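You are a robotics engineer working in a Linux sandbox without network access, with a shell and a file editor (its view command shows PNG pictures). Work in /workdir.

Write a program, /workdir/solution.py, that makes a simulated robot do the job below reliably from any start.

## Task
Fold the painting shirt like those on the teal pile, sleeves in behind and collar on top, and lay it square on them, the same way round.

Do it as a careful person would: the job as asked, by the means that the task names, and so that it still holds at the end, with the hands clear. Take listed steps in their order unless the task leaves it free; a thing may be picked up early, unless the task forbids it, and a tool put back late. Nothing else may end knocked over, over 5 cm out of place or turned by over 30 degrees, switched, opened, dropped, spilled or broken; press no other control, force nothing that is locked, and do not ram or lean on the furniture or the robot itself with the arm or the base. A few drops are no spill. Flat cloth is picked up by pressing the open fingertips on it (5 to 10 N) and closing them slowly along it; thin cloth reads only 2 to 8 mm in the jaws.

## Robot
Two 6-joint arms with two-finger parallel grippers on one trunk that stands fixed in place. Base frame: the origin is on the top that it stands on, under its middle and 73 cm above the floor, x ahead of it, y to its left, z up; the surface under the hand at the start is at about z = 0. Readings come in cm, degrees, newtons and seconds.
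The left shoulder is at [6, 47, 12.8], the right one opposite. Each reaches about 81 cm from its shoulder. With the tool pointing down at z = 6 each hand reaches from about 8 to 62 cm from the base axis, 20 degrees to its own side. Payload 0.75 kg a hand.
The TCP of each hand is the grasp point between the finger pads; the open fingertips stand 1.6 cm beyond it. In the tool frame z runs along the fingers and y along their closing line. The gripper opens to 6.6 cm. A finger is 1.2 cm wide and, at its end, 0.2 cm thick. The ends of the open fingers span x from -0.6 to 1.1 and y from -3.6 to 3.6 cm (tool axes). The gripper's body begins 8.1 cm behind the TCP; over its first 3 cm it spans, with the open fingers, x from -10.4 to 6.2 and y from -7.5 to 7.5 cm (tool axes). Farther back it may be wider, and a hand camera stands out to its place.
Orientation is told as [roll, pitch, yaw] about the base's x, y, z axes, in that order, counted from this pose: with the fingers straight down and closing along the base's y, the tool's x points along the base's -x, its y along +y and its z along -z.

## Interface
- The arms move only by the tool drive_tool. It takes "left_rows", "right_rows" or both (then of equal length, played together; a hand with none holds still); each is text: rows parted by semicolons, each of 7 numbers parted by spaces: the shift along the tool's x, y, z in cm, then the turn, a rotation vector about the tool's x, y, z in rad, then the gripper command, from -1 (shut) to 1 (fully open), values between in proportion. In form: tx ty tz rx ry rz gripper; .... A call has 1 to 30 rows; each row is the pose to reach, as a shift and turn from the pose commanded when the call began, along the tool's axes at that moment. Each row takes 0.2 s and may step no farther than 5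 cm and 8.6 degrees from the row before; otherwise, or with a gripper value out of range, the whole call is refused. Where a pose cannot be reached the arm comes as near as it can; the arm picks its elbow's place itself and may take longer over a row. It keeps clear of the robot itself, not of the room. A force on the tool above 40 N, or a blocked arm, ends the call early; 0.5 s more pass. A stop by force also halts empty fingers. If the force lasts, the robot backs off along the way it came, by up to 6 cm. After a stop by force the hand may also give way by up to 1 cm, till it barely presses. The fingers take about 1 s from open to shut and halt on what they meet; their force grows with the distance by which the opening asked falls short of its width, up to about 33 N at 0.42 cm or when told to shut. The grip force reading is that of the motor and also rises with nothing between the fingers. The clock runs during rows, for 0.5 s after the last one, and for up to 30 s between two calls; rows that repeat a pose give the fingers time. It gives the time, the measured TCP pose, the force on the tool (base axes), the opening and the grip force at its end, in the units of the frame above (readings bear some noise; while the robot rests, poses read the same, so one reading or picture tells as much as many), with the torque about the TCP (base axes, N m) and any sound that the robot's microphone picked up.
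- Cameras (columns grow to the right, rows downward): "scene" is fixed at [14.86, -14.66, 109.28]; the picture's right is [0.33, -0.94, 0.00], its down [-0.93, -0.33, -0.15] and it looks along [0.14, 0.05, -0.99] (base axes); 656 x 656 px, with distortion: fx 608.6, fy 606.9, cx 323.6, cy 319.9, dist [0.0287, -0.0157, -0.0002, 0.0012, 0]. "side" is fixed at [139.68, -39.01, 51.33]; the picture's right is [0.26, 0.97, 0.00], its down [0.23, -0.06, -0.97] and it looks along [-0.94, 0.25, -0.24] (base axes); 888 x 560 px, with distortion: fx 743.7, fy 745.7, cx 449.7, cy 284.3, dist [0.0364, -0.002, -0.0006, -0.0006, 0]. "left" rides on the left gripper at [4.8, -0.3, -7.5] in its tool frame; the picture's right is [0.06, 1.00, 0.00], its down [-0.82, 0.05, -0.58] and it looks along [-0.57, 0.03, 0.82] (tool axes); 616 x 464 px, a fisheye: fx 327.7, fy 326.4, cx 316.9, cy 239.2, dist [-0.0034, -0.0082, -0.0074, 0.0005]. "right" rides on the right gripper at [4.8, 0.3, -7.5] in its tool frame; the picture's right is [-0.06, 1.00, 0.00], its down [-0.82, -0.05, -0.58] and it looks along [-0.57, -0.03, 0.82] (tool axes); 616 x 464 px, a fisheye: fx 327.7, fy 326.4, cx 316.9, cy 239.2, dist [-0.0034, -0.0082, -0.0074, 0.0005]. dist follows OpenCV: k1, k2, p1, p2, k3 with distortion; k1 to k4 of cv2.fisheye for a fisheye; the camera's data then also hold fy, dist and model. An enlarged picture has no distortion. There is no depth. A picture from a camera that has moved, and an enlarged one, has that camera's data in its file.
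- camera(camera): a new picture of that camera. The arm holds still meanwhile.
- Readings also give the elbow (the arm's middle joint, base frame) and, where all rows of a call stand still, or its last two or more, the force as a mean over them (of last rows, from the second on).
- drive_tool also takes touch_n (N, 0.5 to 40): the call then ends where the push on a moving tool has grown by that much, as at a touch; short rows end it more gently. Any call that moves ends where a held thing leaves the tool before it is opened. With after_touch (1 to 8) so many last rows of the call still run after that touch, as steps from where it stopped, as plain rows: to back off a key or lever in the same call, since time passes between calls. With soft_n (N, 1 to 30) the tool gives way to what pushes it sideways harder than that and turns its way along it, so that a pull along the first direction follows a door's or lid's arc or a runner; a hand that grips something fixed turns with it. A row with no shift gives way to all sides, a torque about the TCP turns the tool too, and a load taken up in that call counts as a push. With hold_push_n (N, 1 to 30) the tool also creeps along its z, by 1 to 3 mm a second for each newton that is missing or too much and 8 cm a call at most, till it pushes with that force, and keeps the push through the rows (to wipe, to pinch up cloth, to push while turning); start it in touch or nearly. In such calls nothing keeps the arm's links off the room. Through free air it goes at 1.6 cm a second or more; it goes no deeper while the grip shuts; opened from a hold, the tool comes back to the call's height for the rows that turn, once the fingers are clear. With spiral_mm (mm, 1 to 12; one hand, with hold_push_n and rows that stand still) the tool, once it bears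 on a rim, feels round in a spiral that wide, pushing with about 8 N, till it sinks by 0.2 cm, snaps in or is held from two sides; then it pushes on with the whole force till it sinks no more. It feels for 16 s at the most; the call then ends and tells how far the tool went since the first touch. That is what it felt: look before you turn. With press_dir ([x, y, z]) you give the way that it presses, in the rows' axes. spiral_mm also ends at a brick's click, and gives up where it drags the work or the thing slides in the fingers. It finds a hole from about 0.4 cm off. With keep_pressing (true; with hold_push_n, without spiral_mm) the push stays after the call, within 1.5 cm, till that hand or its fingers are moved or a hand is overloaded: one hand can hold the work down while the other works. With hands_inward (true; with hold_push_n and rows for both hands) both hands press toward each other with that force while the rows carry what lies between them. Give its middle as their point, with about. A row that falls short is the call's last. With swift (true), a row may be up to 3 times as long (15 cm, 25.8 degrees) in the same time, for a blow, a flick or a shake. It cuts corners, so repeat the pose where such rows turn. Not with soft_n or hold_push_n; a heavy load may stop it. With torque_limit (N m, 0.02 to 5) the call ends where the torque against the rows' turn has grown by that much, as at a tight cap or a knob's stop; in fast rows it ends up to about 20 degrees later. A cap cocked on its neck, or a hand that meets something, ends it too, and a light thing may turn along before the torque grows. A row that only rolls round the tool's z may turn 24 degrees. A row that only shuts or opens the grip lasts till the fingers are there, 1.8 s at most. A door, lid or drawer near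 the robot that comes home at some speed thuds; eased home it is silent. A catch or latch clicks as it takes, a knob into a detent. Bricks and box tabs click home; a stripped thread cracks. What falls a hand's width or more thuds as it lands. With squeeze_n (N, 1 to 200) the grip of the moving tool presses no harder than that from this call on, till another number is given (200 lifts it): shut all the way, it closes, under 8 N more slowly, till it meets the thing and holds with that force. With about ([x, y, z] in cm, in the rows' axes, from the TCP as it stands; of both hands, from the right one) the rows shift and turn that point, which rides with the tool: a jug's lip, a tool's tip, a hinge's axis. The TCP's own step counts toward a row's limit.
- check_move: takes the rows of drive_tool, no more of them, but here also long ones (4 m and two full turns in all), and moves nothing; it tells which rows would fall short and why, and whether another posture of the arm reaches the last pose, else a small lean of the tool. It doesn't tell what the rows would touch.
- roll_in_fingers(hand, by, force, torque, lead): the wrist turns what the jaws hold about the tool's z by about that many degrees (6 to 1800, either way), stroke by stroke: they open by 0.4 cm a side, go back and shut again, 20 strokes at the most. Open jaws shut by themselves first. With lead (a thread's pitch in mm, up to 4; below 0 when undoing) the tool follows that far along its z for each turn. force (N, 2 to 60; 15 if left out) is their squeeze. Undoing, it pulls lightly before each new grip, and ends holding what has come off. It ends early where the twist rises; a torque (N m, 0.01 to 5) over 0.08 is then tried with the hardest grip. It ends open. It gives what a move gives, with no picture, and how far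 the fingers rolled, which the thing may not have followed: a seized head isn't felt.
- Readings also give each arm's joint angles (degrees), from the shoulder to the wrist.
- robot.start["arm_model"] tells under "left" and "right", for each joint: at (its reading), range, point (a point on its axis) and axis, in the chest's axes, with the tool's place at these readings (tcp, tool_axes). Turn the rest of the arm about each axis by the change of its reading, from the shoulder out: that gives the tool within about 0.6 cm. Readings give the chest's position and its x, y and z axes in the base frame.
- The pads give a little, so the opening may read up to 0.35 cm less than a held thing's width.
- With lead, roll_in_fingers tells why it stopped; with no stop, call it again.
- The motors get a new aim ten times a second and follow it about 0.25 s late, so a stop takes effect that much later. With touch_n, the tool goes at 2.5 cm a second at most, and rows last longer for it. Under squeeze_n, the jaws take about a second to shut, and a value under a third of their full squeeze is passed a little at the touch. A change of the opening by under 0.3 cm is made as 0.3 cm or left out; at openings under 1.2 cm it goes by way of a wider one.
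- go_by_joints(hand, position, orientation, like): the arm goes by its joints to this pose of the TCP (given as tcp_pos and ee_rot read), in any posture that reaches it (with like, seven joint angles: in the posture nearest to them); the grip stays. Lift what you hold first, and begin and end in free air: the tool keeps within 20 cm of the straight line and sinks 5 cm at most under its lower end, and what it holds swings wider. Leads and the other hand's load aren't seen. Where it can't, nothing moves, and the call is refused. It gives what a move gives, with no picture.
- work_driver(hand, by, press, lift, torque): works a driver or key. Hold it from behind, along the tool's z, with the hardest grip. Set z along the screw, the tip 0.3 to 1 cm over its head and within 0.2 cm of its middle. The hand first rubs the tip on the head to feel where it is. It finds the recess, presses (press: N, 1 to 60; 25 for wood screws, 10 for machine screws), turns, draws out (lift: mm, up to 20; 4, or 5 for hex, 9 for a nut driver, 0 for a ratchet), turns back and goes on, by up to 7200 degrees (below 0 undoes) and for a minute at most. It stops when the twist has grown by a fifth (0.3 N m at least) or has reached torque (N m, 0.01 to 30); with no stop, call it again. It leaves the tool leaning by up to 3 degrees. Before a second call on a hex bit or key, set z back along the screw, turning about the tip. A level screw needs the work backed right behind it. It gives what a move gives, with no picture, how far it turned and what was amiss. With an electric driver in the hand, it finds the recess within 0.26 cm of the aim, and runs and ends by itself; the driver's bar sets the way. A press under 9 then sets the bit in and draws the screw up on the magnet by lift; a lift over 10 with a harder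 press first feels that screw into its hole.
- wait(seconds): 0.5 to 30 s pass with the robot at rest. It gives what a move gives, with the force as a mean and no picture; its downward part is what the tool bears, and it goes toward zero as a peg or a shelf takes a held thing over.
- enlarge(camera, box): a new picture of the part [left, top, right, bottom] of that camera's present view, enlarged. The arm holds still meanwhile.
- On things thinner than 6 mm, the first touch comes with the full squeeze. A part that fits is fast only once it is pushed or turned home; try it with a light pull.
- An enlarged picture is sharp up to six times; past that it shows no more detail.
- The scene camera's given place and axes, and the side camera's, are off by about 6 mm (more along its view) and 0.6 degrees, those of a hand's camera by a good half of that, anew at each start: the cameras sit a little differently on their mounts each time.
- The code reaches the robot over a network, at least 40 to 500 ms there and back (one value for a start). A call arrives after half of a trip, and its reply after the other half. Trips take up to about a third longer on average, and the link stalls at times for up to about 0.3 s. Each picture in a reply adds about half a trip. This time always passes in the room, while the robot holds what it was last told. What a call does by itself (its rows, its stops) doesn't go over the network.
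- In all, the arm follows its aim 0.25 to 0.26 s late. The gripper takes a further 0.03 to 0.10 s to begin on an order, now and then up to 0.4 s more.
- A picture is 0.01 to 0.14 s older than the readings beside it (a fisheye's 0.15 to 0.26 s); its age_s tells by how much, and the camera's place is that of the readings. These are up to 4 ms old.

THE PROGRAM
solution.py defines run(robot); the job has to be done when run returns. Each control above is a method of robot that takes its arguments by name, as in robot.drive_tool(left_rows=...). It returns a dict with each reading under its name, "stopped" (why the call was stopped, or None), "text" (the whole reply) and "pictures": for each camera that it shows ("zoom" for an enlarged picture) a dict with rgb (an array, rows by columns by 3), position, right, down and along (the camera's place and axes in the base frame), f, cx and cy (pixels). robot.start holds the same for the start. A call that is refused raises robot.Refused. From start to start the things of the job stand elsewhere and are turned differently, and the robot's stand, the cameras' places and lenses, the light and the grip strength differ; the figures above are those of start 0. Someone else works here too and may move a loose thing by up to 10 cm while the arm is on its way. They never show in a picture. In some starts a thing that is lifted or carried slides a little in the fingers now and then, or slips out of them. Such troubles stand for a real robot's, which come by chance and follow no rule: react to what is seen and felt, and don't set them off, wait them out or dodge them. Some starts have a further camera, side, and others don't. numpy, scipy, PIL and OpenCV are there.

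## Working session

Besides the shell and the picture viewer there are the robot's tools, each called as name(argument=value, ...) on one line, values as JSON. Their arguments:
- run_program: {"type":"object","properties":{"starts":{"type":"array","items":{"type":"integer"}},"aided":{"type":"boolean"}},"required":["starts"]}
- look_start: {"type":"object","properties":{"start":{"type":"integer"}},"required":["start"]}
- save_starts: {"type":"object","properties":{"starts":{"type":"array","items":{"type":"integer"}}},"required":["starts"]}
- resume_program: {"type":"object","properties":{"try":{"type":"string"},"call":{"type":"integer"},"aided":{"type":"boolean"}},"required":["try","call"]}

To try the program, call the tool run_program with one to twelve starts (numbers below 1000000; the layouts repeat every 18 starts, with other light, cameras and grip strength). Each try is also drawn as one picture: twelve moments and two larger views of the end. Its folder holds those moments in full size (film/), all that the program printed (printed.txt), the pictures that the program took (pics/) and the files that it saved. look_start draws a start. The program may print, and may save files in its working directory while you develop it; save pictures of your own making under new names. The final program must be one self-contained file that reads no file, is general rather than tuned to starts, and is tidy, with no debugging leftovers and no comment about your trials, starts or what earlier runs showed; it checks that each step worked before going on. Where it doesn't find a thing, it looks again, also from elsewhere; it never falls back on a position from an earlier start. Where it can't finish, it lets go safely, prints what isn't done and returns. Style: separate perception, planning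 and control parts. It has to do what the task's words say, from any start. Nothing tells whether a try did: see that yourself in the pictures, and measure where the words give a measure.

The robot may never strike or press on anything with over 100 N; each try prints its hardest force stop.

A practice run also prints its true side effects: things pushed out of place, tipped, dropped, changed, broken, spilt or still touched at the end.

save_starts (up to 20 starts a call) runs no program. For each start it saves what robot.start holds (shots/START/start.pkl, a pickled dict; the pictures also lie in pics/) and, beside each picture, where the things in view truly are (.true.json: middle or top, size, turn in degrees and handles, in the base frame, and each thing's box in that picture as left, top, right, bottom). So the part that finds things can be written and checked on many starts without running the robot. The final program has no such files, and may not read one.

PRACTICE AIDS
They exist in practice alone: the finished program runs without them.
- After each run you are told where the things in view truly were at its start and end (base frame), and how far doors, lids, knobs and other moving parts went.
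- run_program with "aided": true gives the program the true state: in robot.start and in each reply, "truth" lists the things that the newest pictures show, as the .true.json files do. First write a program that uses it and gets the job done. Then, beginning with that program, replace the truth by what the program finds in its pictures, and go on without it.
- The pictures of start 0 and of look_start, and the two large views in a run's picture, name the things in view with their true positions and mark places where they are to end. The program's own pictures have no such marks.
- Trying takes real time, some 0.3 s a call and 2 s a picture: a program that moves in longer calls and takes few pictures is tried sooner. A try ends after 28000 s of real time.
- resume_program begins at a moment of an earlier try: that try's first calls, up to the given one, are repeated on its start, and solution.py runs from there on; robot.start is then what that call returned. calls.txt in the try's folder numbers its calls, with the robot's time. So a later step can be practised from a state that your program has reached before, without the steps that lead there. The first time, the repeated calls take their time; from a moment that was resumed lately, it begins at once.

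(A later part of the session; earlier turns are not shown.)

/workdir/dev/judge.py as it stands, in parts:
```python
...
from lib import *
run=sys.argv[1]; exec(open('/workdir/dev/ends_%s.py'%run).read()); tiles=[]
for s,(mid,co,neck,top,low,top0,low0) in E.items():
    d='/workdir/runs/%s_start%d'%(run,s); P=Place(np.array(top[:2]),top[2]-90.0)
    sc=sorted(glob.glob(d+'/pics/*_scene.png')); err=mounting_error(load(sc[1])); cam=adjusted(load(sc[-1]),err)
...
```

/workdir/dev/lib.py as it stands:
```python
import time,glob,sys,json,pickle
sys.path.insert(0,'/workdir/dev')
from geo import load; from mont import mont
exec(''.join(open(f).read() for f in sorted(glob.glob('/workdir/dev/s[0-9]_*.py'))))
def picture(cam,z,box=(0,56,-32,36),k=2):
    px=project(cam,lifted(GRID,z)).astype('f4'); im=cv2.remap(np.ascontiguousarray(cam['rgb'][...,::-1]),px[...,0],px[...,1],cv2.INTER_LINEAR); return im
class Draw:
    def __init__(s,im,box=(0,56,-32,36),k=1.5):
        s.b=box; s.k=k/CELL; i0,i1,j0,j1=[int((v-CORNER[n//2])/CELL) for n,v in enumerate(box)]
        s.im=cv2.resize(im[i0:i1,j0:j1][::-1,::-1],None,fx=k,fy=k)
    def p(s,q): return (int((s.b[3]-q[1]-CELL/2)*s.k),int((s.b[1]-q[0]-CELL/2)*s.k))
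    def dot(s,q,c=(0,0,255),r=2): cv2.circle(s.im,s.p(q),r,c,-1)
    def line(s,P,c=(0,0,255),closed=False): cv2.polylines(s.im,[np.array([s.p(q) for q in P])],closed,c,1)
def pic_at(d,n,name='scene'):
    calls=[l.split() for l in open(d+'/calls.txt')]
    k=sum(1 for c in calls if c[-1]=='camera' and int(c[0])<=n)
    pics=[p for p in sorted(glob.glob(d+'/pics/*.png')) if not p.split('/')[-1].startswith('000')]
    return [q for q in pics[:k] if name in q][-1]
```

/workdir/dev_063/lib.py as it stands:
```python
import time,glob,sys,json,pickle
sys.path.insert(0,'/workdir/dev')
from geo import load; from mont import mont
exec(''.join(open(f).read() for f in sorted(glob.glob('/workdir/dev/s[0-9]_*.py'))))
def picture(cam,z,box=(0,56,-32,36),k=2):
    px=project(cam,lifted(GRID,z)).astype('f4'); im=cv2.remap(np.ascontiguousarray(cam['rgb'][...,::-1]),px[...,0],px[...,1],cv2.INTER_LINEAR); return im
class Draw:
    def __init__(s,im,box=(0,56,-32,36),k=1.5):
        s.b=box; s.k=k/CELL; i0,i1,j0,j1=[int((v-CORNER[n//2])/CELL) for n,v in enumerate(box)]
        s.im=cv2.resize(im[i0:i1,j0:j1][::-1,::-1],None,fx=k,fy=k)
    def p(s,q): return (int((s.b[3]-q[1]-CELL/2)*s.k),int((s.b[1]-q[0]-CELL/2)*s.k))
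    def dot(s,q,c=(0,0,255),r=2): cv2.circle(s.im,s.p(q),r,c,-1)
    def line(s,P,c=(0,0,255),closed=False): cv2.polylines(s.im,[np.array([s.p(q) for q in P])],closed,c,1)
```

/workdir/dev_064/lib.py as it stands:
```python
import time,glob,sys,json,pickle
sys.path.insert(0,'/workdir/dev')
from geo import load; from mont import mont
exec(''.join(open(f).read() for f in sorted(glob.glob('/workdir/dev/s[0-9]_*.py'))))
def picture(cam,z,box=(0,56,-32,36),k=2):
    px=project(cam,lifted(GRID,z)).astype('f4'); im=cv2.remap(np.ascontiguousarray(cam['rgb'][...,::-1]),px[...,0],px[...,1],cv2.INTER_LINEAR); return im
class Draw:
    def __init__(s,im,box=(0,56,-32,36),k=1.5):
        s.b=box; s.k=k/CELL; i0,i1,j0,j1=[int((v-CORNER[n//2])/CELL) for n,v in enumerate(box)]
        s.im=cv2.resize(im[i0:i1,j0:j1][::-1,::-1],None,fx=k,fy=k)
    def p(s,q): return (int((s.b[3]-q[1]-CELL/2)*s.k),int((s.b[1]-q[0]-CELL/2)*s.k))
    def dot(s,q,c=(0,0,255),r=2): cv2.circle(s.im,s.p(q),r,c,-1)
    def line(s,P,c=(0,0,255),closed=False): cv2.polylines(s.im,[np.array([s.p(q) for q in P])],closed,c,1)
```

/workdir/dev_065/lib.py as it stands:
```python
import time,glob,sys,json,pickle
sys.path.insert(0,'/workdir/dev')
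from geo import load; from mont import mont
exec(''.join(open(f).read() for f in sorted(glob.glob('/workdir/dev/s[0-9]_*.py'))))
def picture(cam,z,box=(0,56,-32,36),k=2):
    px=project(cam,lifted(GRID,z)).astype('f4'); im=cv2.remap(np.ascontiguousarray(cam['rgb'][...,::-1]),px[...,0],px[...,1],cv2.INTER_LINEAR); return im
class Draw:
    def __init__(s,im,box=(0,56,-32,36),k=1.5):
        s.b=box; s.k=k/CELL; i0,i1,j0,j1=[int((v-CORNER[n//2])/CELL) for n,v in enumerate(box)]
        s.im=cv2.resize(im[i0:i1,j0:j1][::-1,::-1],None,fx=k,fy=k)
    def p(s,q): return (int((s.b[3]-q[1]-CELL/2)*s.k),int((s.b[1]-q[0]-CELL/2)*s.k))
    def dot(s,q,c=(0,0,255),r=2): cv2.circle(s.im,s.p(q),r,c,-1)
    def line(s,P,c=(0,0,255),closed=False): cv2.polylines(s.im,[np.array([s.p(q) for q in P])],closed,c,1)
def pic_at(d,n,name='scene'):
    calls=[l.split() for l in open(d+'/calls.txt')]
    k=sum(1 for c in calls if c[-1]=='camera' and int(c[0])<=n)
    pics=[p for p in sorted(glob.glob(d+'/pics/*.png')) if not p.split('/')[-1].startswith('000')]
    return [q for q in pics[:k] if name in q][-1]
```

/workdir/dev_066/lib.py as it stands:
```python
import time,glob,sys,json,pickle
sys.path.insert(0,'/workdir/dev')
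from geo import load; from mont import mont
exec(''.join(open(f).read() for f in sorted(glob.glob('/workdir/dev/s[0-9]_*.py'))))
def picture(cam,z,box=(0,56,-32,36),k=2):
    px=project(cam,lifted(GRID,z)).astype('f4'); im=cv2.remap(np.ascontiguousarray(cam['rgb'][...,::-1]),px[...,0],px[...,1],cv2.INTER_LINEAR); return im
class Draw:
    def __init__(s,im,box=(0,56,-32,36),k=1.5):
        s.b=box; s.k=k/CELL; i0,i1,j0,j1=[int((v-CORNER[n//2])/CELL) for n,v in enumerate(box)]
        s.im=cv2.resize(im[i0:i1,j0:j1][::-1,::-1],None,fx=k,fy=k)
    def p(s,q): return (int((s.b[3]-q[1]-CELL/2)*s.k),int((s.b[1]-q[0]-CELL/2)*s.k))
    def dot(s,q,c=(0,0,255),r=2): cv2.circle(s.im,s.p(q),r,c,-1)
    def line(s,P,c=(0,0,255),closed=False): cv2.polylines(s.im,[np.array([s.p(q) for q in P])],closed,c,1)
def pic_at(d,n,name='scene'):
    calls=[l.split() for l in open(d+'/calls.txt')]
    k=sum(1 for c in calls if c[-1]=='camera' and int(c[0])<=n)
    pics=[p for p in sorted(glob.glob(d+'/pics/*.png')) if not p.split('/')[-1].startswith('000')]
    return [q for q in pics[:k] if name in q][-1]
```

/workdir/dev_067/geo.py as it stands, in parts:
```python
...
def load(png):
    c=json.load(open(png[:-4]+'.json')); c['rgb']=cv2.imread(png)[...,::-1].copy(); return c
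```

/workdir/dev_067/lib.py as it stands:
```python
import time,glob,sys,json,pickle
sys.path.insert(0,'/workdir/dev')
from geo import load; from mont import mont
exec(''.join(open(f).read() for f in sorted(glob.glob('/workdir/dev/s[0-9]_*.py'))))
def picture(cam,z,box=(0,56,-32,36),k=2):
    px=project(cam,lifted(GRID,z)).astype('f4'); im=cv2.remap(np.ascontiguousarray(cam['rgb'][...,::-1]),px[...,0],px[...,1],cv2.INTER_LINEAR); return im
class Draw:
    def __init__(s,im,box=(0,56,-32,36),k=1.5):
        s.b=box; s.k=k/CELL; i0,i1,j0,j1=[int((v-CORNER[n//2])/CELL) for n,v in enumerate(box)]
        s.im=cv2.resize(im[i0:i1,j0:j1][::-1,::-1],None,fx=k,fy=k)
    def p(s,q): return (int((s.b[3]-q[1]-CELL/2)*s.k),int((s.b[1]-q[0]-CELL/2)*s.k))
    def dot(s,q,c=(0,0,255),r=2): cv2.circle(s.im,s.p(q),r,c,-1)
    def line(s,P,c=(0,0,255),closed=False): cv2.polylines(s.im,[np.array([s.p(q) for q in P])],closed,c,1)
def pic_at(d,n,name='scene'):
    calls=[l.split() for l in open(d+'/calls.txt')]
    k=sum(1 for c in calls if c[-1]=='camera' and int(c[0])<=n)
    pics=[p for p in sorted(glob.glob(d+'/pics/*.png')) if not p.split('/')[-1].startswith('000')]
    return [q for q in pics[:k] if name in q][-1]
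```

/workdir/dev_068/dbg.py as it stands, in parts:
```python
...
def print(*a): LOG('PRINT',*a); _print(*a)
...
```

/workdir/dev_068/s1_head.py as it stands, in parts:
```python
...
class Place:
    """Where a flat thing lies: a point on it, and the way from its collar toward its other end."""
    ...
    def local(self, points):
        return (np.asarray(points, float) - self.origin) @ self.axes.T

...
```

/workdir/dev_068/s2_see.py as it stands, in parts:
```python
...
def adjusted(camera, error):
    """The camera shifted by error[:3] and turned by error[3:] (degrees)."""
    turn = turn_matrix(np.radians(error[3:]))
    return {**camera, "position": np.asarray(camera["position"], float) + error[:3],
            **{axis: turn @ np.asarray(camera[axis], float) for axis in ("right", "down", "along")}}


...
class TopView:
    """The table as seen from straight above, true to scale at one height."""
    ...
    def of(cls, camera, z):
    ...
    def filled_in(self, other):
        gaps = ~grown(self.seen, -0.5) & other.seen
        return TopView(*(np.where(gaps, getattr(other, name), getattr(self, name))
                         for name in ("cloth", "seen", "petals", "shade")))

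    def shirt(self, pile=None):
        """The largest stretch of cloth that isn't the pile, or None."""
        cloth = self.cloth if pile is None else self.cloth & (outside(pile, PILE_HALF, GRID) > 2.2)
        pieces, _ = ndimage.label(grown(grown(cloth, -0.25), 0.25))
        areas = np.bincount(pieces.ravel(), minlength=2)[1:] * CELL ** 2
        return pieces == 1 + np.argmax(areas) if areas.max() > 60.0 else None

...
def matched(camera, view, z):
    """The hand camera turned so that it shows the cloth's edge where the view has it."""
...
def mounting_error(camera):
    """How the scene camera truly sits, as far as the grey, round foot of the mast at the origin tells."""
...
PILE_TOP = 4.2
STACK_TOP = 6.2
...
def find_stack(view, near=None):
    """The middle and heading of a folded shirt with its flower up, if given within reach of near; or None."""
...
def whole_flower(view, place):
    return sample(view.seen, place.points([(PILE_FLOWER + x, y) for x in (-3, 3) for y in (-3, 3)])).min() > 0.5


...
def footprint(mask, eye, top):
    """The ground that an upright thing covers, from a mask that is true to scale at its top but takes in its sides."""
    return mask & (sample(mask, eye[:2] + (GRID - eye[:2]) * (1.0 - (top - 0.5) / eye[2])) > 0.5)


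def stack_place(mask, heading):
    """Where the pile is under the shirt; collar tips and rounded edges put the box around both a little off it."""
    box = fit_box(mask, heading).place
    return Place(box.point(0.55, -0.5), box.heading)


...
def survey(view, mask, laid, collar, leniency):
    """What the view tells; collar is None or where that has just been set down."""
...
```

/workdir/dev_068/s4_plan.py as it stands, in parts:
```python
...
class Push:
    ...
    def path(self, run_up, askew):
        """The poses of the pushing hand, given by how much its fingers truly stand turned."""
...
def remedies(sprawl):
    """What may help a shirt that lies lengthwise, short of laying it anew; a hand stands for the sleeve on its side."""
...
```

```bash
cd /workdir && cat dev/s3_control.py
```

```text
# ---------------------------------------------------------------------------
# Control: arm geometry
# ---------------------------------------------------------------------------

SHOULDER = {hand: np.array([6.0, 47.0 * SIDE[hand], 12.8]) for hand in HANDS}
TOOL_DOWN = np.diag([-1.0, 1.0, -1.0])
WRIST_TO_TCP = 20.0
WRIST_REACH = 57.0
WRIST_ROLL = 163.0
FINGERTIP = 1.6
GRIPPER_BODY = 11.0
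FULL_OPENING = 6.6
ARM_LENGTH = 60.6
COLUMN_CLEARANCE = 19.0
MAST_CLEARANCE = 14.0
LONGEST_ROW = 4.9
PARKED = {"left": (29.0, 56.0, 31.0), "right": (30.0, -48.0, 28.0)}
EXTRA_LEANS = np.array([(x, y) for x in range(-90, 91, 2) for y in range(-90, 91, 2) if np.hypot(x, y) <= 90], float)


@dataclass
class Pose:
    position: np.ndarray
    axes: np.ndarray

    def shifted(self, shift):
        return Pose(self.position + np.asarray(shift, float), self.axes)

    def toward(self, other, share):
        turn = Rotation.from_matrix(self.axes.T @ other.axes).as_rotvec()
        return Pose(self.position + share * (other.position - self.position),
                    self.axes @ turn_matrix(share * turn))

    def angle_to(self, other):
        return np.degrees(Rotation.from_matrix(self.axes.T @ other.axes).magnitude())

    @property
    def tip(self):
        return self.position + FINGERTIP * self.axes[:, 2]

    @property
    def yaw(self):
        """The turn about the vertical that remains once the lean is taken out."""
        upright = Rotation.align_vectors([[0, 0, -1.0]], [self.axes[:, 2]])[0].as_matrix() @ self.axes
        return bearing(-upright[:2, 0])

    @property
    def lean(self):
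        return np.degrees(np.arccos(np.clip(-self.axes[2, 2], -1.0, 1.0))) * unit(self.axes[:2, 2])


def outward(hand, point):
    return unit(np.asarray(point, float)[:2] - SHOULDER[hand][:2])


def tool_pose(tip, yaw, lean=(0.0, 0.0)):
    """The pose with the fingertips at tip, closing across yaw, and pointing lean degrees off straight down."""
    axes = turn_matrix(np.radians([lean[1], -lean[0], 0.0])) @ turn_matrix([0, 0, np.radians(yaw)]) @ TOOL_DOWN
    return Pose(np.asarray(tip, float) - FINGERTIP * axes[:, 2], axes)


def pointing(leans):
    """The direction of the fingers for each lean."""
    angle = np.radians(np.linalg.norm(leans, axis=-1, keepdims=True))
    return np.concatenate([np.radians(leans) * np.sinc(angle / np.pi), -np.cos(angle)], axis=-1)


def within_reach(hand, tip, fingers, spare=0.0):
    """For each finger direction, whether the wrist is neither too far out, too near the robot nor bent too far."""
    wrist = np.asarray(tip, float) - (WRIST_TO_TCP + FINGERTIP) * fingers
    arm = wrist - SHOULDER[hand]
    length, span = np.linalg.norm(arm, axis=1), np.linalg.norm(arm[:, :2], axis=1)
    aside = SIDE[hand] * wrist[:, 1]
    clear = wrist[:, 0] > 17.8 - 0.25 * aside
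    slope = np.arctan2(span, arm[:, 2]) + np.arccos(np.minimum(length / ARM_LENGTH, 1.0))
    bend = np.sin(slope) * np.sum(arm[:, :2] * fingers[:, :2], axis=1) / span + np.cos(slope) * fingers[:, 2]
    body = (np.asarray(tip, float) - GRIPPER_BODY * fingers)[:, :2]
    clear &= np.linalg.norm(body - SHOULDER[hand][:2], axis=1) > COLUMN_CLEARANCE
    clear &= np.linalg.norm(body, axis=1) > MAST_CLEARANCE
    return clear & (length > 16.0) & (length < WRIST_REACH - spare) & (bend > np.cos(np.radians(118.0)))


def leaning_pose(hand, tip, yaw, lean=(0.0, 0.0), level=False):
    """tool_pose with the least further lean that the arm needs, or None; level keeps the fingertips equally high."""
    way = bearing(outward(hand, tip))
    yaw = way + np.clip(yaw - way if abs(yaw - way) < 215.0 else wrapped(yaw - way), -WRIST_ROLL, WRIST_ROLL)
    leans = np.asarray(lean, float) + EXTRA_LEANS
    cost = np.linalg.norm(EXTRA_LEANS, axis=1)
    if level:
        askew = np.abs(leans @ direction(yaw + 90.0))
        cost = np.where((askew < 12.0) & (np.linalg.norm(leans, axis=1) < 52.0), cost + 6.0 * askew, np.inf)
    cost[~within_reach(hand, tip, pointing(leans))] = np.inf
    best = np.argmin(cost)
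    return tool_pose(tip, yaw, leans[best]) if np.isfinite(cost[best]) else None


def hand_pose(hand, tip, yaw, lean=(0.0, 0.0), level=False):
    pose = leaning_pose(hand, tip, yaw, lean, level)
    if pose is None:
        raise Setback(f"the {hand} hand can't reach {np.round(tip, 1)}")
    return pose


def arm_joints(hand, pose):
    """How far the shoulder and the elbow are bent, and how far out the wrist is."""
    arm = pose.position - WRIST_TO_TCP * pose.axes[:, 2] - SHOULDER[hand]
    half, span = np.arccos(min(np.linalg.norm(arm) / ARM_LENGTH, 1.0)), np.linalg.norm(arm[:2])
    return np.degrees([np.arctan2(span, arm[2]) - half, 2.0 * half]), span


@dataclass(frozen=True)
class Slack:
    """Friction holds the shoulder and the elbow back while they lift, so the command has to lead the hand."""
    lifting: tuple = (0.0, 0.0)
    lead: tuple = (0.0, 0.0, 0.0)

    def after(self, hand, last, pose):
        (bends, span), radial = arm_joints(hand, pose), at_height(outward(hand, pose.position), 0.0)
        lifting = np.clip(self.lifting + (arm_joints(hand, last)[0] - bends) / 0.8, 0.0, 1.0)
        lags = np.radians([0.0156 * span - 0.6, -0.15] + lifting * [0.0414 * span + 0.6, 1.1])
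        elbow = SHOULDER[hand] + ARM_LENGTH / 2 * np.dot(direction(bends[0]), [[0.0, 0.0, 1.0], radial])
        change = np.cross(np.cross(radial, [0.0, 0.0, 1.0]),
                          lags @ (pose.position - [SHOULDER[hand], elbow])) - self.lead
        room = max(LONGEST_ROW - np.linalg.norm(pose.position - last.position), 0.0)
        return Slack(lifting, self.lead + unit(change) * min(np.linalg.norm(change), room))


def jaw_yaw(hand, point, closing, near=None):
    """The yaw, nearest to near or to the arm's own direction, at which the jaws close along the given line."""
    near = bearing(outward(hand, point)) if near is None else near
    return near + wrapped(bearing(closing) + 90.0 - near, 180.0)


# ---------------------------------------------------------------------------
# Control: motion
# ---------------------------------------------------------------------------

class Arms:
    """Moves the hands along paths given in the base frame."""

    ROWS_PER_CALL = 30
    TURN_PER_ROW = 8.0
    LOOK_HEIGHT = 4.5
    PINCH_VARIANTS = ((0.0, 0.0), (6.0, 1.0), (-3.0, 2.0), (12.0, 0.5), (-9.0, 0.5))

    def __init__(self, robot):
        self.robot = robot
        self.reading = robot.start if "time" in robot.start else robot.wait(seconds=0.5)
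        self.offset = {hand: np.zeros(3) for hand in HANDS}
        self.aim = {hand: self.pose(hand) for hand in HANDS}
        self.slack = {hand: Slack() for hand in HANDS}
        self.jaws = {hand: self.opening(hand) if self.opening(hand) > 1.5 else 0.0 for hand in HANDS}

    def pose(self, hand):
        turn = Rotation.from_euler("xyz", self.reading[f"{hand}_ee_rot"], degrees=True)
        return Pose(self.reading[f"{hand}_tcp_pos"] - self.offset[hand], turn.as_matrix() @ TOOL_DOWN)

    def register(self, hand, shift):
        """Notes by how much this hand's readings are off from the top view, where it now works."""
        self.aim[hand] = self.aim[hand].shifted(self.offset[hand] - at_height(shift, 0.0))
        self.offset[hand] = at_height(shift, 0.0)

    def reachable(self, hand, pose):
        """The pose itself, or the same fingertips with the lean that the arm needs."""
        tip = pose.tip + self.offset[hand]
        if within_reach(hand, tip, pose.axes[None, :, 2], spare=-1.5)[0]:
            return pose
        leaning = leaning_pose(hand, tip, pose.yaw, pose.lean)
        return pose if leaning is None else leaning.shifted(-self.offset[hand])

    def opening(self, hand):
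        return self.reading[f"{hand}_opening"]

    def order(self, control, **arguments):
        try:
            self.reading = control(**arguments)
        except self.robot.Refused as refusal:
            raise Setback(str(refusal)) from refusal

    def drive(self, steps, push=None, **options):
        """One call with a list of (pose, jaw opening) for each hand; returns how many of the rows were run.

        With push, the hands press straight down with that force meanwhile.
        """
        rows, slacks = {}, {}
        if push is not None:
            down = unit(sum(self.aim[hand].axes.T @ [0.0, 0.0, -1.0] for hand in steps))
            options.update(hold_push_n=push, press_dir=down.tolist())
        for hand, sequence in steps.items():
            last, slack = self.aim[hand], self.slack[hand]
            start, numbers, slacks[hand] = last.shifted(slack.lead), [], []
            for pose, jaws in sequence:
                slack, last = slack if "hold_push_n" in options else slack.after(hand, last, pose), pose
                slacks[hand].append(slack)
                numbers.append((*start.axes.T @ (pose.position + slack.lead - start.position),
                                *Rotation.from_matrix(start.axes.T @ pose.axes).as_rotvec(),
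                                2.0 * jaws / FULL_OPENING - 1.0))
            rows[f"{hand}_rows"] = "; ".join(" ".join(f"{value:.4f}" for value in row) for row in numbers)
        self.order(self.robot.drive_tool, **rows, **options)
        short = re.search(r"(\w+) hand out of reach.*?row (\d+)", self.reading["text"])
        done = int(short[2]) if short else len(next(iter(steps.values())))
        for hand, sequence in steps.items():
            (self.aim[hand], self.jaws[hand]), self.slack[hand] = sequence[done - 1], slacks[hand][done - 1]
            if self.reading["stopped"] or (short and short[1] == hand):
                self.aim[hand], self.slack[hand] = self.pose(hand), Slack()
        return done

    def subdivided(self, stops, step):
        """The stops, each a pose for every hand, with as many more between them as rows of that length need."""
        last, rows = self.aim, []
        for stop in stops:
            count = int(np.ceil(max(max(np.linalg.norm(pose.position - last[hand].position) / step,
                                        last[hand].angle_to(pose) / self.TURN_PER_ROW, 1.0)
                                    for hand, pose in stop.items()) - 1e-6))
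            rows += [{hand: last[hand].toward(pose, (k + 1) / count) for hand, pose in stop.items()}
                     for k in range(count)]
            last = stop
        return rows

    def follow(self, paths, step=4.0, jaws=None, **options):
        """Runs through equally long lists of poses, one list a hand, at about step cm a row."""
        stops = self.subdivided([dict(zip(paths, poses)) for poses in zip(*paths.values())], step)
        stops = [{hand: self.reachable(hand, pose) for hand, pose in stop.items()} for stop in stops]
        shortfalls = 0
        while stops:
            stops = self.subdivided(stops, min(step + 1.5, LONGEST_ROW))
            rows = stops[:self.ROWS_PER_CALL]
            done = self.drive({hand: [(row[hand], self.jaws[hand] if jaws is None else jaws) for row in rows]
                               for hand in paths}, **options)
            if done < len(rows):
                shortfalls += 4 if "other arm" in self.reading["text"] else 1
            if self.reading["stopped"] or shortfalls > 6:
                raise Setback(self.reading["stopped"] or "the way is out of reach")
            stops = stops[done:]

    def move(self, poses, **options):
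        self.follow({hand: [pose] for hand, pose in poses.items()}, **options)

    def set_jaws(self, hands, opening, rows=1, **options):
        self.drive({hand: [(self.aim[hand], self.jaws[hand] + (opening - self.jaws[hand]) * (k + 1) / rows)
                           for k in range(rows)] for hand in hands}, **options)

    def settle(self, poses):
        """Takes out what the soft joints leave of the way, sideways; returns the poses to ask for."""
        return {hand: pose.shifted(0.8 * (pose.position - self.pose(hand).position) * [1, 1, 0])
                for hand, pose in poses.items()}

    def arrive(self, paths, **options):
        """Follows the paths and then makes up for what the hands have fallen short by."""
        self.follow(paths, **options)
        self.move(self.settle({hand: path[-1] for hand, path in paths.items()}))

    def carry(self, paths, **options):
        """Takes cloth along the paths; if a hand loses it, both go back the way they came."""
        paths = {hand: [self.aim[hand]] + path for hand, path in paths.items()}
        try:
            self.arrive({hand: path[1:] for hand, path in paths.items()}, **options)
            self.check_grips(paths)
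        except Setback as setback:
            passed = np.argmin(sum(np.linalg.norm([pose.position - self.aim[hand].position for pose in path], axis=1)
                                   for hand, path in paths.items()))
            self.follow({hand: path[passed:0:-1] + [path[0].shifted([0, 0, 1.0])] for hand, path in paths.items()},
                        **options)
            raise Missed(str(setback)) from setback

    def take_hold(self, hand, pinch, push=8.0):
        """Presses the open fingertips on the cloth and shuts them along it; returns where they took hold."""
        sweep = at_height(-pinch.out * pinch.opening / 2, 0.0)
        self.drive({hand: [(self.aim[hand], pinch.opening)] * 8}, push)
        grip = Pose(self.pose(hand).position + sweep, pinch.pose.axes)
        done = self.drive({hand: [(self.aim[hand].shifted(share * sweep), pinch.opening * (1 - share))
                                  for share in (0.25, 0.5, 0.75, 1.0)]}, push)
        if done < 4 or self.reading["stopped"]:
            self.set_jaws([hand], 0.0, 2)
        else:
            self.aim[hand] = self.aim[hand].shifted([0, 0, self.pose(hand).position[2] - self.aim[hand].position[2]])
        return grip

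    def pinch(self, pinches, least):
        """Takes hold with each hand, anew tilted and farther in while the jaws hold less than that much cloth."""
        grips = {}
        for variant in self.PINCH_VARIANTS:
            rest = {hand: pinch.varied(*variant) for hand, pinch in pinches.items() if hand not in grips}
            poses = {hand: pinch.pose for hand, pinch in rest.items()}
            self.move({hand: pose.shifted([0, 0, 3.0]) for hand, pose in poses.items()}, step=1.5,
                      jaws=max(pinch.opening for pinch in rest.values()))
            self.move({hand: pose.shifted([0, 0, 1.8]) for hand, pose in self.settle(poses).items()}, step=1.5)
            for hand, pinch in rest.items():
                grip = self.take_hold(hand, pinch)
                if self.holds(hand) and self.opening(hand) > least:
                    grips[hand] = grip
                else:
                    self.drive({hand: [(self.aim[hand].shifted(at_height(pinch.out * opening / 2, 0.3)), opening)
                                       for opening in (1.5, 3.0)]})
            if len(grips) == len(pinches):
                return grips
        raise Missed("the jaws took too little cloth")

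    def slide(self, paths, jaws=1.5, push=4.0):
        """Presses the fingertips on the cloth at the paths' first poses and takes it along them."""
        self.hover({hand: path[0] for hand, path in paths.items()}, 1.2, jaws)
        self.set_jaws(paths, jaws, 6, hold_push_n=push)
        self.drive({hand: [(pose.shifted([0, 0, 1.2]), jaws) for pose in path[1:]] for hand, path in paths.items()},
                   hold_push_n=push)
        self.move({hand: self.aim[hand].shifted([0, 0, 8.0]) for hand in paths}, step=2.5)

    def stroke(self, paths, jaws=5.0, push=1.5):
        """Draws the fingertips lightly over the cloth along the paths."""
        self.hover({hand: path[0] for hand, path in paths.items()}, 1.2, jaws)
        self.drive({hand: [(self.aim[hand], jaws)] * 6 for hand in paths}, push)
        self.drive({hand: [(pose.shifted([0, 0, 1.2]), jaws) for pose in path[1:]] for hand, path in paths.items()},
                   push)
        self.move({hand: self.aim[hand].shifted([0, 0, 8.0]) for hand in paths}, step=2.5)

    def sweep(self, hand, path):
        """Takes the open fingertips along the path at the height of the table, which they feel for at its start."""
        self.hover({hand: path[0]}, 1.0)
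        self.drive({hand: [(self.aim[hand], FULL_OPENING)] * 9}, 3.0)
        height = self.pose(hand).tip[2]
        if height > 2.0:
            raise Perched("the fingertips have come down on something")
        self.move({hand: path[0].shifted([0, 0, 11.0])})
        if height > -0.5:
            path = [pose.shifted([0, 0, height - pose.tip[2]]) for pose in path]
        self.hover({hand: path[0]}, 0.0)
        self.follow({hand: path[1:]}, step=1.2)
        self.move({hand: path[-1].shifted([0, 0, 13.0])})

    def holds(self, hand):
        return self.jaws[hand] == 0.0 and 0.07 < self.opening(hand) < 2.0

    def check_grips(self, hands):
        for hand in hands:
            if not self.holds(hand):
                raise Setback(f"the cloth has slipped out of the {hand} hand")

    def release(self, strokes, opening=2.2, rise=8.0):
        """Opens the jaws, strokes the pinched edge flat along the given shifts and lifts the hands."""
        self.set_jaws(strokes, opening, 2)
        self.follow({hand: [hand_pose(hand, self.aim[hand].tip + at_height(stroke, up), self.aim[hand].yaw,
                                      self.aim[hand].lean) for up in (0.3, rise)]
                     for hand, stroke in strokes.items()}, step=2.0)

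    def release_edge(self, hands, out):
        """Opens the jaws outward, so that the cloth stays where the inner fingertips have it, and lifts the hands."""
        self.drive({hand: [(self.aim[hand].shifted(at_height(out * opening / 2, 0.0)), opening)
                           for opening in (1.5, 3.0)] for hand in hands})
        self.follow({hand: [self.aim[hand].shifted(at_height(1.5 * out, up)) for up in (0.5, 9.0)] for hand in hands},
                    step=2.0)

    def go_by_joints(self, hand, pose):
        """Goes through free air, which also makes the commanded pose a known one again."""
        turn = Rotation.from_matrix(pose.axes @ TOOL_DOWN).as_euler("xyz", degrees=True)
        way = bearing(outward(hand, pose.position))
        posture = [-SIDE[hand] * way, 0.0, 0.0, 90.0, 0.0, 70.0, SIDE[hand] * wrapped(pose.yaw - way)]
        self.order(self.robot.go_by_joints, hand=hand, position=pose.position.tolist(), orientation=turn.tolist(),
                   like=[float(angle) for angle in posture])
        self.aim[hand], self.slack[hand] = self.pose(hand) if self.reading["stopped"] else pose, Slack()

    def go(self, hand, pose):
        """Goes by the joints; where the robot finds no way, it first edges nearer in a straight line."""
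        self.register(hand, (0.0, 0.0))
        for _ in range(3):
            try:
                self.go_by_joints(hand, pose)
                break
            except Setback:
                self.move({hand: self.aim[hand].shifted(0.35 * (pose.tip - self.aim[hand].tip) + [0.0, 0.0, 3.0])})
        else:
            self.go_by_joints(hand, pose)
        if self.reading["stopped"]:
            raise Setback(self.reading["stopped"])

    def hover(self, poses, height, jaws=FULL_OPENING):
        """Brings the hands over the poses, well apart at first, and down to that height above them."""
        middle = np.mean([pose.tip for pose in poses.values()], axis=0)
        for hand, pose in sorted(poses.items(), key=lambda item: item[1].tip[0]):
            aside = np.clip(13.0 - np.linalg.norm(pose.tip - middle), 0.0, 6.0) * (len(poses) - 1) * SIDE[hand]
            self.go(hand, hand_pose(hand, pose.tip + [0.0, aside, 14.0], pose.yaw, pose.lean))
        self.follow({hand: [pose.shifted([0, 0, height + 5.0]), pose.shifted([0, 0, height])]
                     for hand, pose in poses.items()}, step=3.0, jaws=jaws)

    def park(self, hands=HANDS):
        """Takes the hands out of the way; first the one that is farther out, as the other would run into it."""
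        for hand in sorted(hands, key=lambda hand: -self.aim[hand].position[0]):
            pose = hand_pose(hand, PARKED[hand], 0.0)
            if np.linalg.norm(self.aim[hand].position - pose.position) > 0.1:
                self.go(hand, pose)
```

View /workdir/dev/m1.png

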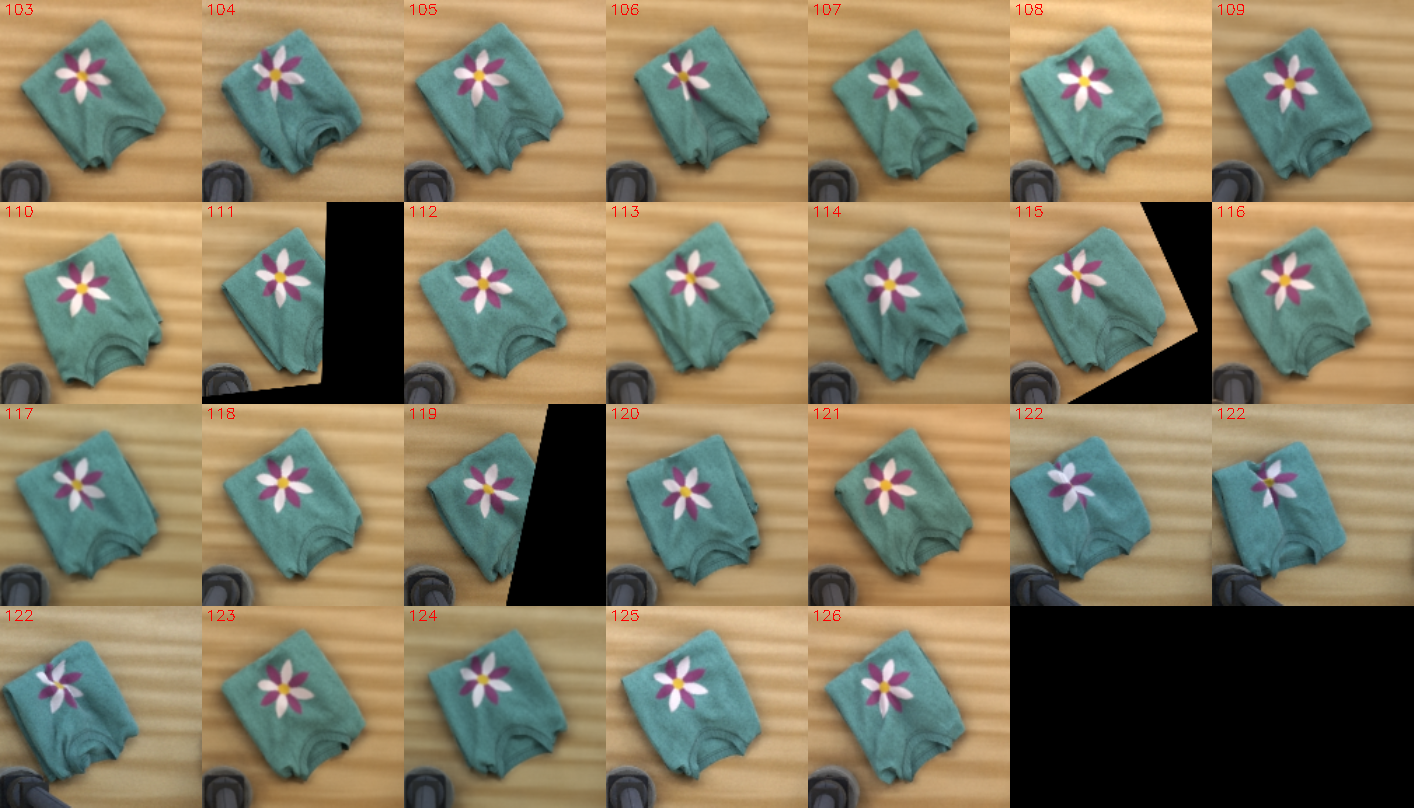

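```bash
cd /workdir && ls runs/068_start119/pics/*.png | tail -24 | xargs -n1 basename | tr '\n' ' '; cat > dev/t42.py <<'E'
import sys; sys.path.insert(0,'/workdir/dev')
from lib import *
R=[]
for run in sys.argv[1:]:
  exec(open('/workdir/dev/ends_%s.py'%run).read())
  for s,(mid,co,neck,top,low,top0,low0) in E.items():
    d='/workdir/runs/%s_start%d'%(run,s); allp=sorted(glob.glob(d+'/pics/*.png'))[4:]; sc=[p for p in allp if 'scene' in p]; err=mounting_error(load(sc[0]))
    eye=np.asarray(load(sc[0])['position'])
    def view(i,z):
        v=TopView.of(adjusted(load(sc[i]),err),z); k=allp.index(sc[i])+1
        while k<len(allp) and 'scene' not in allp[k]:
            v=v.filled_in(TopView.of(matched(load(allp[k]),v,z),z)); k+=1
        return v
    v=view(-2,STACK_TOP); est=stack_place(footprint(v.shirt(None),eye,STACK_TOP),top[2]-90.0)
    v=TopView.of(adjusted(load(sc[1]),err),PILE_TOP); h=find_stack(v)
    if h is None or not whole_flower(v,h): h=find_stack(view(1,PILE_TOP))
    P=Place(np.array(top[:2]),top[2]-90.0)
    e1=est.origin-top[:2]; e0=h.origin-top0[:2]
    print(s,'est err',e1.round(1),'home err',e0.round(1),'net',(e1-e0).round(1),'believed off %.1f true %.1f low %.1f'%(np.linalg.norm(est.origin-h.origin),np.hypot(*np.subtract(top,top0)[:2]),np.hypot(*np.subtract(low,low0)[:2])),'true vec',np.subtract(top,top0).round(1),'low vs top',P.local(low[:2]).round(1),'was',Place(np.array(top0[:2]),top0[2]-90.0).local(low0[:2]).round(1))
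    R.append([*(e1-e0),*np.subtract(top,top0)[:2]])
print(np.mean(R,0).round(2),np.std(R,0).round(2))
E
python3 dev/t42.py 067 068
```

```text
369_scene.png 373_left.png 374_right.png 388_scene.png 395_scene.png 398_right.png 410_scene.png 413_right.png 415_scene.png 425_scene.png 435_scene.png 436_scene.png 439_right.png 444_left.png 445_right.png 461_scene.png 464_scene.png 471_scene.png 472_scene.png 482_scene.png 492_scene.png 495_left.png 497_scene.png 500_left.png 103 est err [-0.3 -0.8] home err [-0.8 -0.8] net [0.4 0. ] believed off 1.5 true 1.1 low 1.0 true vec [ 1.  -0.4  2. ] low vs top [-1.2  0.1] was [-1.   0.3]
104 est err [ 0.9 -0.1] home err [ 0.2 -0. ] net [ 0.7 -0. ] believed off 1.4 true 1.1 low 0.8 true vec [ 0.  -1.1 -3. ] low vs top [-1.3 -0.8] was [-1.3 -1. ]
105 est err [0.7 0.9] home err [0.2 0.6] net [0.5 0.3] believed off 2.8 true 2.8 low 3.3 true vec [-1.7  2.2  0. ] low vs top [-1.2 -0.6] was [-0.6 -0.8]
106 est err [-0.1 -0.4] home err [-0.4 -0.6] net [0.3 0.2] believed off 2.1 true 2.0 low 1.6 true vec [ 1.6 -1.2 -9. ] low vs top [-1.3 -0.1] was [-1.2 -0.5]
107 est err [ 0.9 -0.3] home err [ 0.6 -0.5] net [0.3 0.2] believed off 0.7 true 1.0 low 1.7 true vec [-0.4 -0.9  4. ] low vs top [-1.3 -0.7] was [-1.  -0.2]
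108 est err [0.4 0.6] home err [0.2 0.4] net [0.1 0.2] believed off 0.7 true 0.5 low 0.2 true vec [-0.1  0.5  3. ] low vs top [-1.3 -1.2] was [-1.3 -0.9]
109 est err [ 1.1 -0.2] home err [ 0.3 -0.7] net [0.8 0.5] believed off 1.3 true 1.1 low 0.9 true vec [ 0.4 -1.   0. ] low vs top [-1.2  0.4] was [-1.   0.3]
110 est err [ 0.5 -1. ] home err [-0.1 -1. ] net [0.6 0. ] believed off 2.0 true 1.4 low 1.4 true vec [ 1.3 -0.5  7. ] low vs top [-1.5 -0.6] was [-1. -0.]
111 est err [ 0. -0.] home err [-0.5  0.3] net [ 0.5 -0.3] believed off 0.5 true 0.6 low 0.7 true vec [-0.6 -0.2 -1. ] low vs top [-1.1  0.2] was [-1.   0.2]
112 est err [-0.2 -0.1] home err [-0.7 -2.3] net [0.4 2.2] believed off 1.8 true 2.9 low 1.9 true vec [ 1.3 -2.6 -5. ] low vs top [-1.4  0.7] was [-1.  -0.1]
113 est err [ 0.3 -0.3] home err [-0.1 -0.5] net [0.4 0.2] believed off 1.4 true 0.9 low 0.9 true vec [0.8 0.5 1. ] low vs top [-1.  0.] was [-1.   0.1]
114 est err [1.  0.9] home err [1.2 0.7] net [-0.2  0.2] believed off 0.6 true 0.6 low 0.9 true vec [0.6 0.2 1. ] low vs top [-1.  -0.7] was [-1.3 -0.9]
115 est err [0.8 1. ] home err [0.3 0.3] net [0.5 0.7] believed off 0.7 true 0.6 low 1.0 true vec [-0.6  0.   1. ] low vs top [-1.4  0.6] was [-1.   0.3]
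116 est err [-0.4  0.4] home err [-1.  -0.3] net [0.7 0.8] believed off 0.1 true 1.1 low 1.1 true vec [-0.7 -0.9 -2. ] low vs top [-0.9 -0.7] was [-1.2 -0.5]
117 est err [ 0.5 -0.8] home err [-0.5 -1.1] net [1.  0.4] believed off 0.3 true 1.1 low 1.2 true vec [-0.9 -0.7 -1. ] low vs top [-0.8 -0.7] was [-0.7 -0.7]
118 est err [ 0.3 -0.5] home err [-0.2 -1.2] net [0.5 0.7] believed off 1.2 true 1.5 low 1.2 true vec [ 0.4 -1.4 -1. ] low vs top [-1.1 -0.2] was [-1.  -0.4]
119 est err [ 0.  -0.1] home err [0. 0.] net [ 0.  -0.1] believed off 4.3 true 4.4 low 3.3 true vec [  3.5   2.6 -14. ] low vs top [-2.1 -1.1] was [-1.2 -0.5]
120 est err [-0.7 -0.5] home err [-0.6 -0.6] net [-0.1  0.1] believed off 1.8 true 1.9 low 0.9 true vec [ 1.2 -1.5 12. ] low vs top [-1.8 -0.2] was [-0.6 -0.8]
121 est err [ 0.5 -0.2] home err [ 0.  -0.1] net [ 0.5 -0. ] believed off 1.5 true 1.0 low 0.7 true vec [1.  0.1 1. ] low vs top [-1.4  0.3] was [-1.   0.3]
122 est err [-0.3  1. ] home err [-0.7  1.3] net [ 0.5 -0.3] believed off 1.3 true 1.0 low 1.2 true vec [ 0.8  0.6 -1. ] low vs top [-1.3 -0.6] was [-1.3 -1. ]
123 est err [0.3 0.1] home err [ 0.1 -0.3] net [0.2 0.4] believed off 0.5 true 0.4 low 1.2 true vec [-0.4  0.1  1. ] low vs top [-1.4 -0.3] was [-0.6 -0.8]
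124 est err [-0.1 -0.2] home err [-0.4 -0.7] net [0.3 0.5] believed off 2.1 true 2.2 low 1.8 true vec [ 1.4 -1.7 -4. ] low vs top [-1.3 -0.2] was [-1.2 -0.5]
125 est err [1.1 0.2] home err [ 0.2 -0.2] net [0.9 0.4] believed off 0.6 true 1.6 low 1.4 true vec [-1.5 -0.6  0. ] low vs top [-0.7 -0.3] was [-1.  -0.2]
126 est err [0.7 0.1] home err [ 0.7 -0.7] net [-0.   0.8] believed off 0.5 true 1.3 low 0.9 true vec [ 0.1 -1.3  0. ] low vs top [-1.3 -0.5] was [-1.3 -0.9]
[ 0.41  0.33  0.35 -0.38] [0.3  0.5  1.12 1.14]
```

```bash
cd /workdir && cat > dev/t43.py <<'E'
import sys; sys.path.insert(0,'/workdir/dev')
from lib import *
d='/workdir/runs/'+sys.argv[1]; allp=sorted(glob.glob(d+'/pics/*.png'))[4:]; sc=[p for p in allp if 'scene' in p]; err=mounting_error(load(sc[0])); near=None; tiles=[]
for f in sc[1:]:
    v=TopView.of(adjusted(load(f),err),PILE_TOP); h=find_stack(v,near); near=h or near
    print(f[-13:-10],h and (h.origin.round(1),round(h.heading,1),whole_flower(v,h)))
for f in sc[1:3]+sc[-13:]:
    D=Draw(picture(adjusted(load(f),err),4.2),(5,56,-10,58),0.95); cv2.putText(D.im,f[-13:-10],(3,14),0,0.5,(0,0,255),1); tiles.append(D.im)
C=5; tiles+=[np.zeros_like(tiles[0])]*(-len(tiles)%C)
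cv2.imwrite('/workdir/dev/m1.png',np.vstack([np.hstack(tiles[i:i+C]) for i in range(0,len(tiles),C)]))
E
python3 dev/t43.py 068_start119
```

```text
004 (array([32.1, 39.4]), np.float64(20.9), np.True_)
005 (array([32.1, 39.5]), np.float64(20.8), np.True_)
020 (array([32.1, 39.5]), np.float64(20.9), np.True_)
045 (array([32.1, 39.4]), np.float64(20.9), np.True_)
070 (array([32.1, 39.5]), np.float64(20.7), np.True_)
076 (array([32.1, 39.5]), np.float64(20.8), np.True_)
091 (array([32.1, 39.5]), np.float64(20.8), np.True_)
112 (array([32.1, 39.4]), np.float64(20.7), np.True_)
120 (array([32.1, 39.5]), np.float64(20.8), np.True_)
135 (array([32.1, 39.5]), np.float64(20.8), np.True_)
150 (array([32.1, 39.4]), np.float64(20.9), np.True_)
158 (array([32.1, 39.5]), np.float64(20.8), np.True_)
179 (array([32.1, 39.5]), np.float64(20.7), np.True_)
187 (array([32.1, 39.5]), np.float64(20.9), np.True_)
203 (array([32.1, 39.4]), np.float64(20.9), np.True_)
209 (array([32.1, 39.5]), np.float64(20.8), np.True_)
228 (array([32.1, 39.5]), np.float64(20.8), np.True_)
248 (array([32.1, 39.5]), np.float64(20.8), np.True_)
257 (array([32.1, 39.5]), np.float64(20.9), np.True_)
266 (array([34.8, 42.9]), np.float64(8.4), np.True_)
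286 (array([34.8, 42.9]), np.float64(8.2), np.True_)
291 (array([34.8, 42.9]), np.float64(8.3), np.True_)
292 (array([34.8, 42.9]), np.float64(8.2), np.True_)
297 (array([34.8, 42.9]), np.float64(8.3), np.True_)
310 (array([34.8, 42.9]), np.float64(8.3), np.True_)
328 (array([34.8, 42.8]), np.float64(8.6), np.True_)
335 (array([34.8, 42.9]), np.float64(8.4), np.True_)
348 (array([34.8, 42.9]), np.float64(8.2), np.True_)
362 (array([34.8, 42.8]), np.float64(8.4), np.True_)
369 (array([34.8, 42.9]), np.float64(8.3), np.True_)
388 (array([34.8, 42.9]), np.float64(8.2), np.True_)
395 (array([34.8, 42.9]), np.float64(8.2), np.True_)
410 (array([34.8, 42.9]), np.float64(8.3), np.True_)
415 (array([34.8, 42.9]), np.float64(8.3), np.True_)
425 None
435 None
436 None
461 None
464 None
471 None
472 None
482 None
492 (array([34.7, 43.6]), np.float64(-1.8), np.True_)
497 (array([34.7, 43.6]), np.float64(-1.8), np.True_)
```

View /workdir/dev/m1.png

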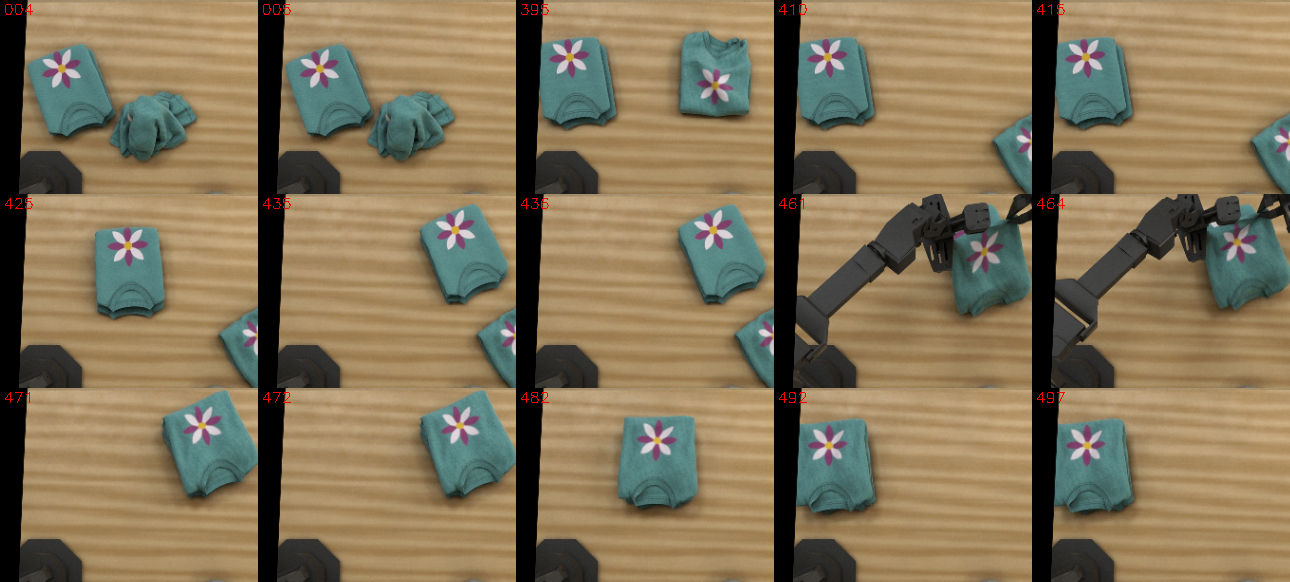

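```bash
cd /workdir && cat > dev/t44.py <<'E'
import sys; sys.path.insert(0,'/workdir/dev')
from lib import *
d='/workdir/runs/068_start119/pics/'; err=mounting_error(load(d+'003_scene.png')); tiles=[]
for n in (187,203,209,228,248,257,266,286):
    D=Draw(picture(adjusted(load(d+'%03d_scene.png'%n),err),1.0),(0,56,-26,58),1.0); cv2.putText(D.im,str(n),(3,14),0,0.5,(0,0,255),1); tiles.append(D.im)
C=4; cv2.imwrite('/workdir/dev/m1.png',np.vstack([np.hstack(tiles[i:i+C]) for i in range(0,len(tiles),C)]))
for n in (257,266):
    v=TopView.of(adjusted(load(d+'%03d_scene.png'%n),err),0.5); pile=Place(np.array([32.1,39.5]),20.8)
    s=survey(v,v.shirt(pile),True,None,1.0); print(n,s.spread and s.spread.place,s.faults,s.reaches,remedies(s))
E
python3 dev/t44.py; ls runs/068_start119/pics/2[4-8]*.png; sed -n 236,262p runs/068_start119/calls.txt
```

```text
257 Place(origin=array([ 6.76856955, 12.20444853]), heading=np.float64(-5.814438830511108)) {'body': np.float64(11.072916666666666), 'sleeves': np.float64(1.1505775718532418), 'collar': np.float64(2.352272727272727), 'wrinkles': np.float64(1.2204861111111112), 'beyond': np.float64(0.0)} {1: np.float64(12.5), -1: np.float64(10.0)} ['right', 'brush']
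266 Place(origin=array([ 9.23890624, 15.62105793]), heading=np.float64(-4.911764671747449)) {'body': np.float64(5.630208333333333), 'sleeves': np.float64(0.6291348625874013), 'collar': np.float64(6.877840909090909), 'wrinkles': np.float64(0.9670138888888888), 'beyond': np.float64(0.0)} {1: np.float64(17.0), -1: np.float64(17.0)} []
runs/068_start119/pics/248_scene.png
runs/068_start119/pics/257_scene.png
runs/068_start119/pics/266_scene.png
runs/068_start119/pics/270_left.png
runs/068_start119/pics/271_right.png
runs/068_start119/pics/286_scene.png
runs/068_start119/pics/289_right.png
236 423.0 s go_by_joints
237 424.5 s drive_tool
238 424.7 s camera
239 425.0 s camera
240 426.1 s drive_tool
241 427.0 s drive_tool
242 429.3 s drive_tool
243 430.7 s drive_tool
244 433.0 s drive_tool
245 434.4 s drive_tool
246 439.0 s drive_tool
247 445.8 s drive_tool
248 447.5 s drive_tool
249 453.6 s drive_tool
250 455.4 s drive_tool
251 458.2 s go_by_joints
252 460.5 s go_by_joints
253 460.7 s camera
254 462.9 s go_by_joints
255 464.2 s drive_tool
256 464.4 s camera
257 466.5 s go_by_joints
258 466.8 s camera
259 467.1 s camera
260 469.3 s go_by_joints
261 470.1 s drive_tool
262 470.3 s camera
```

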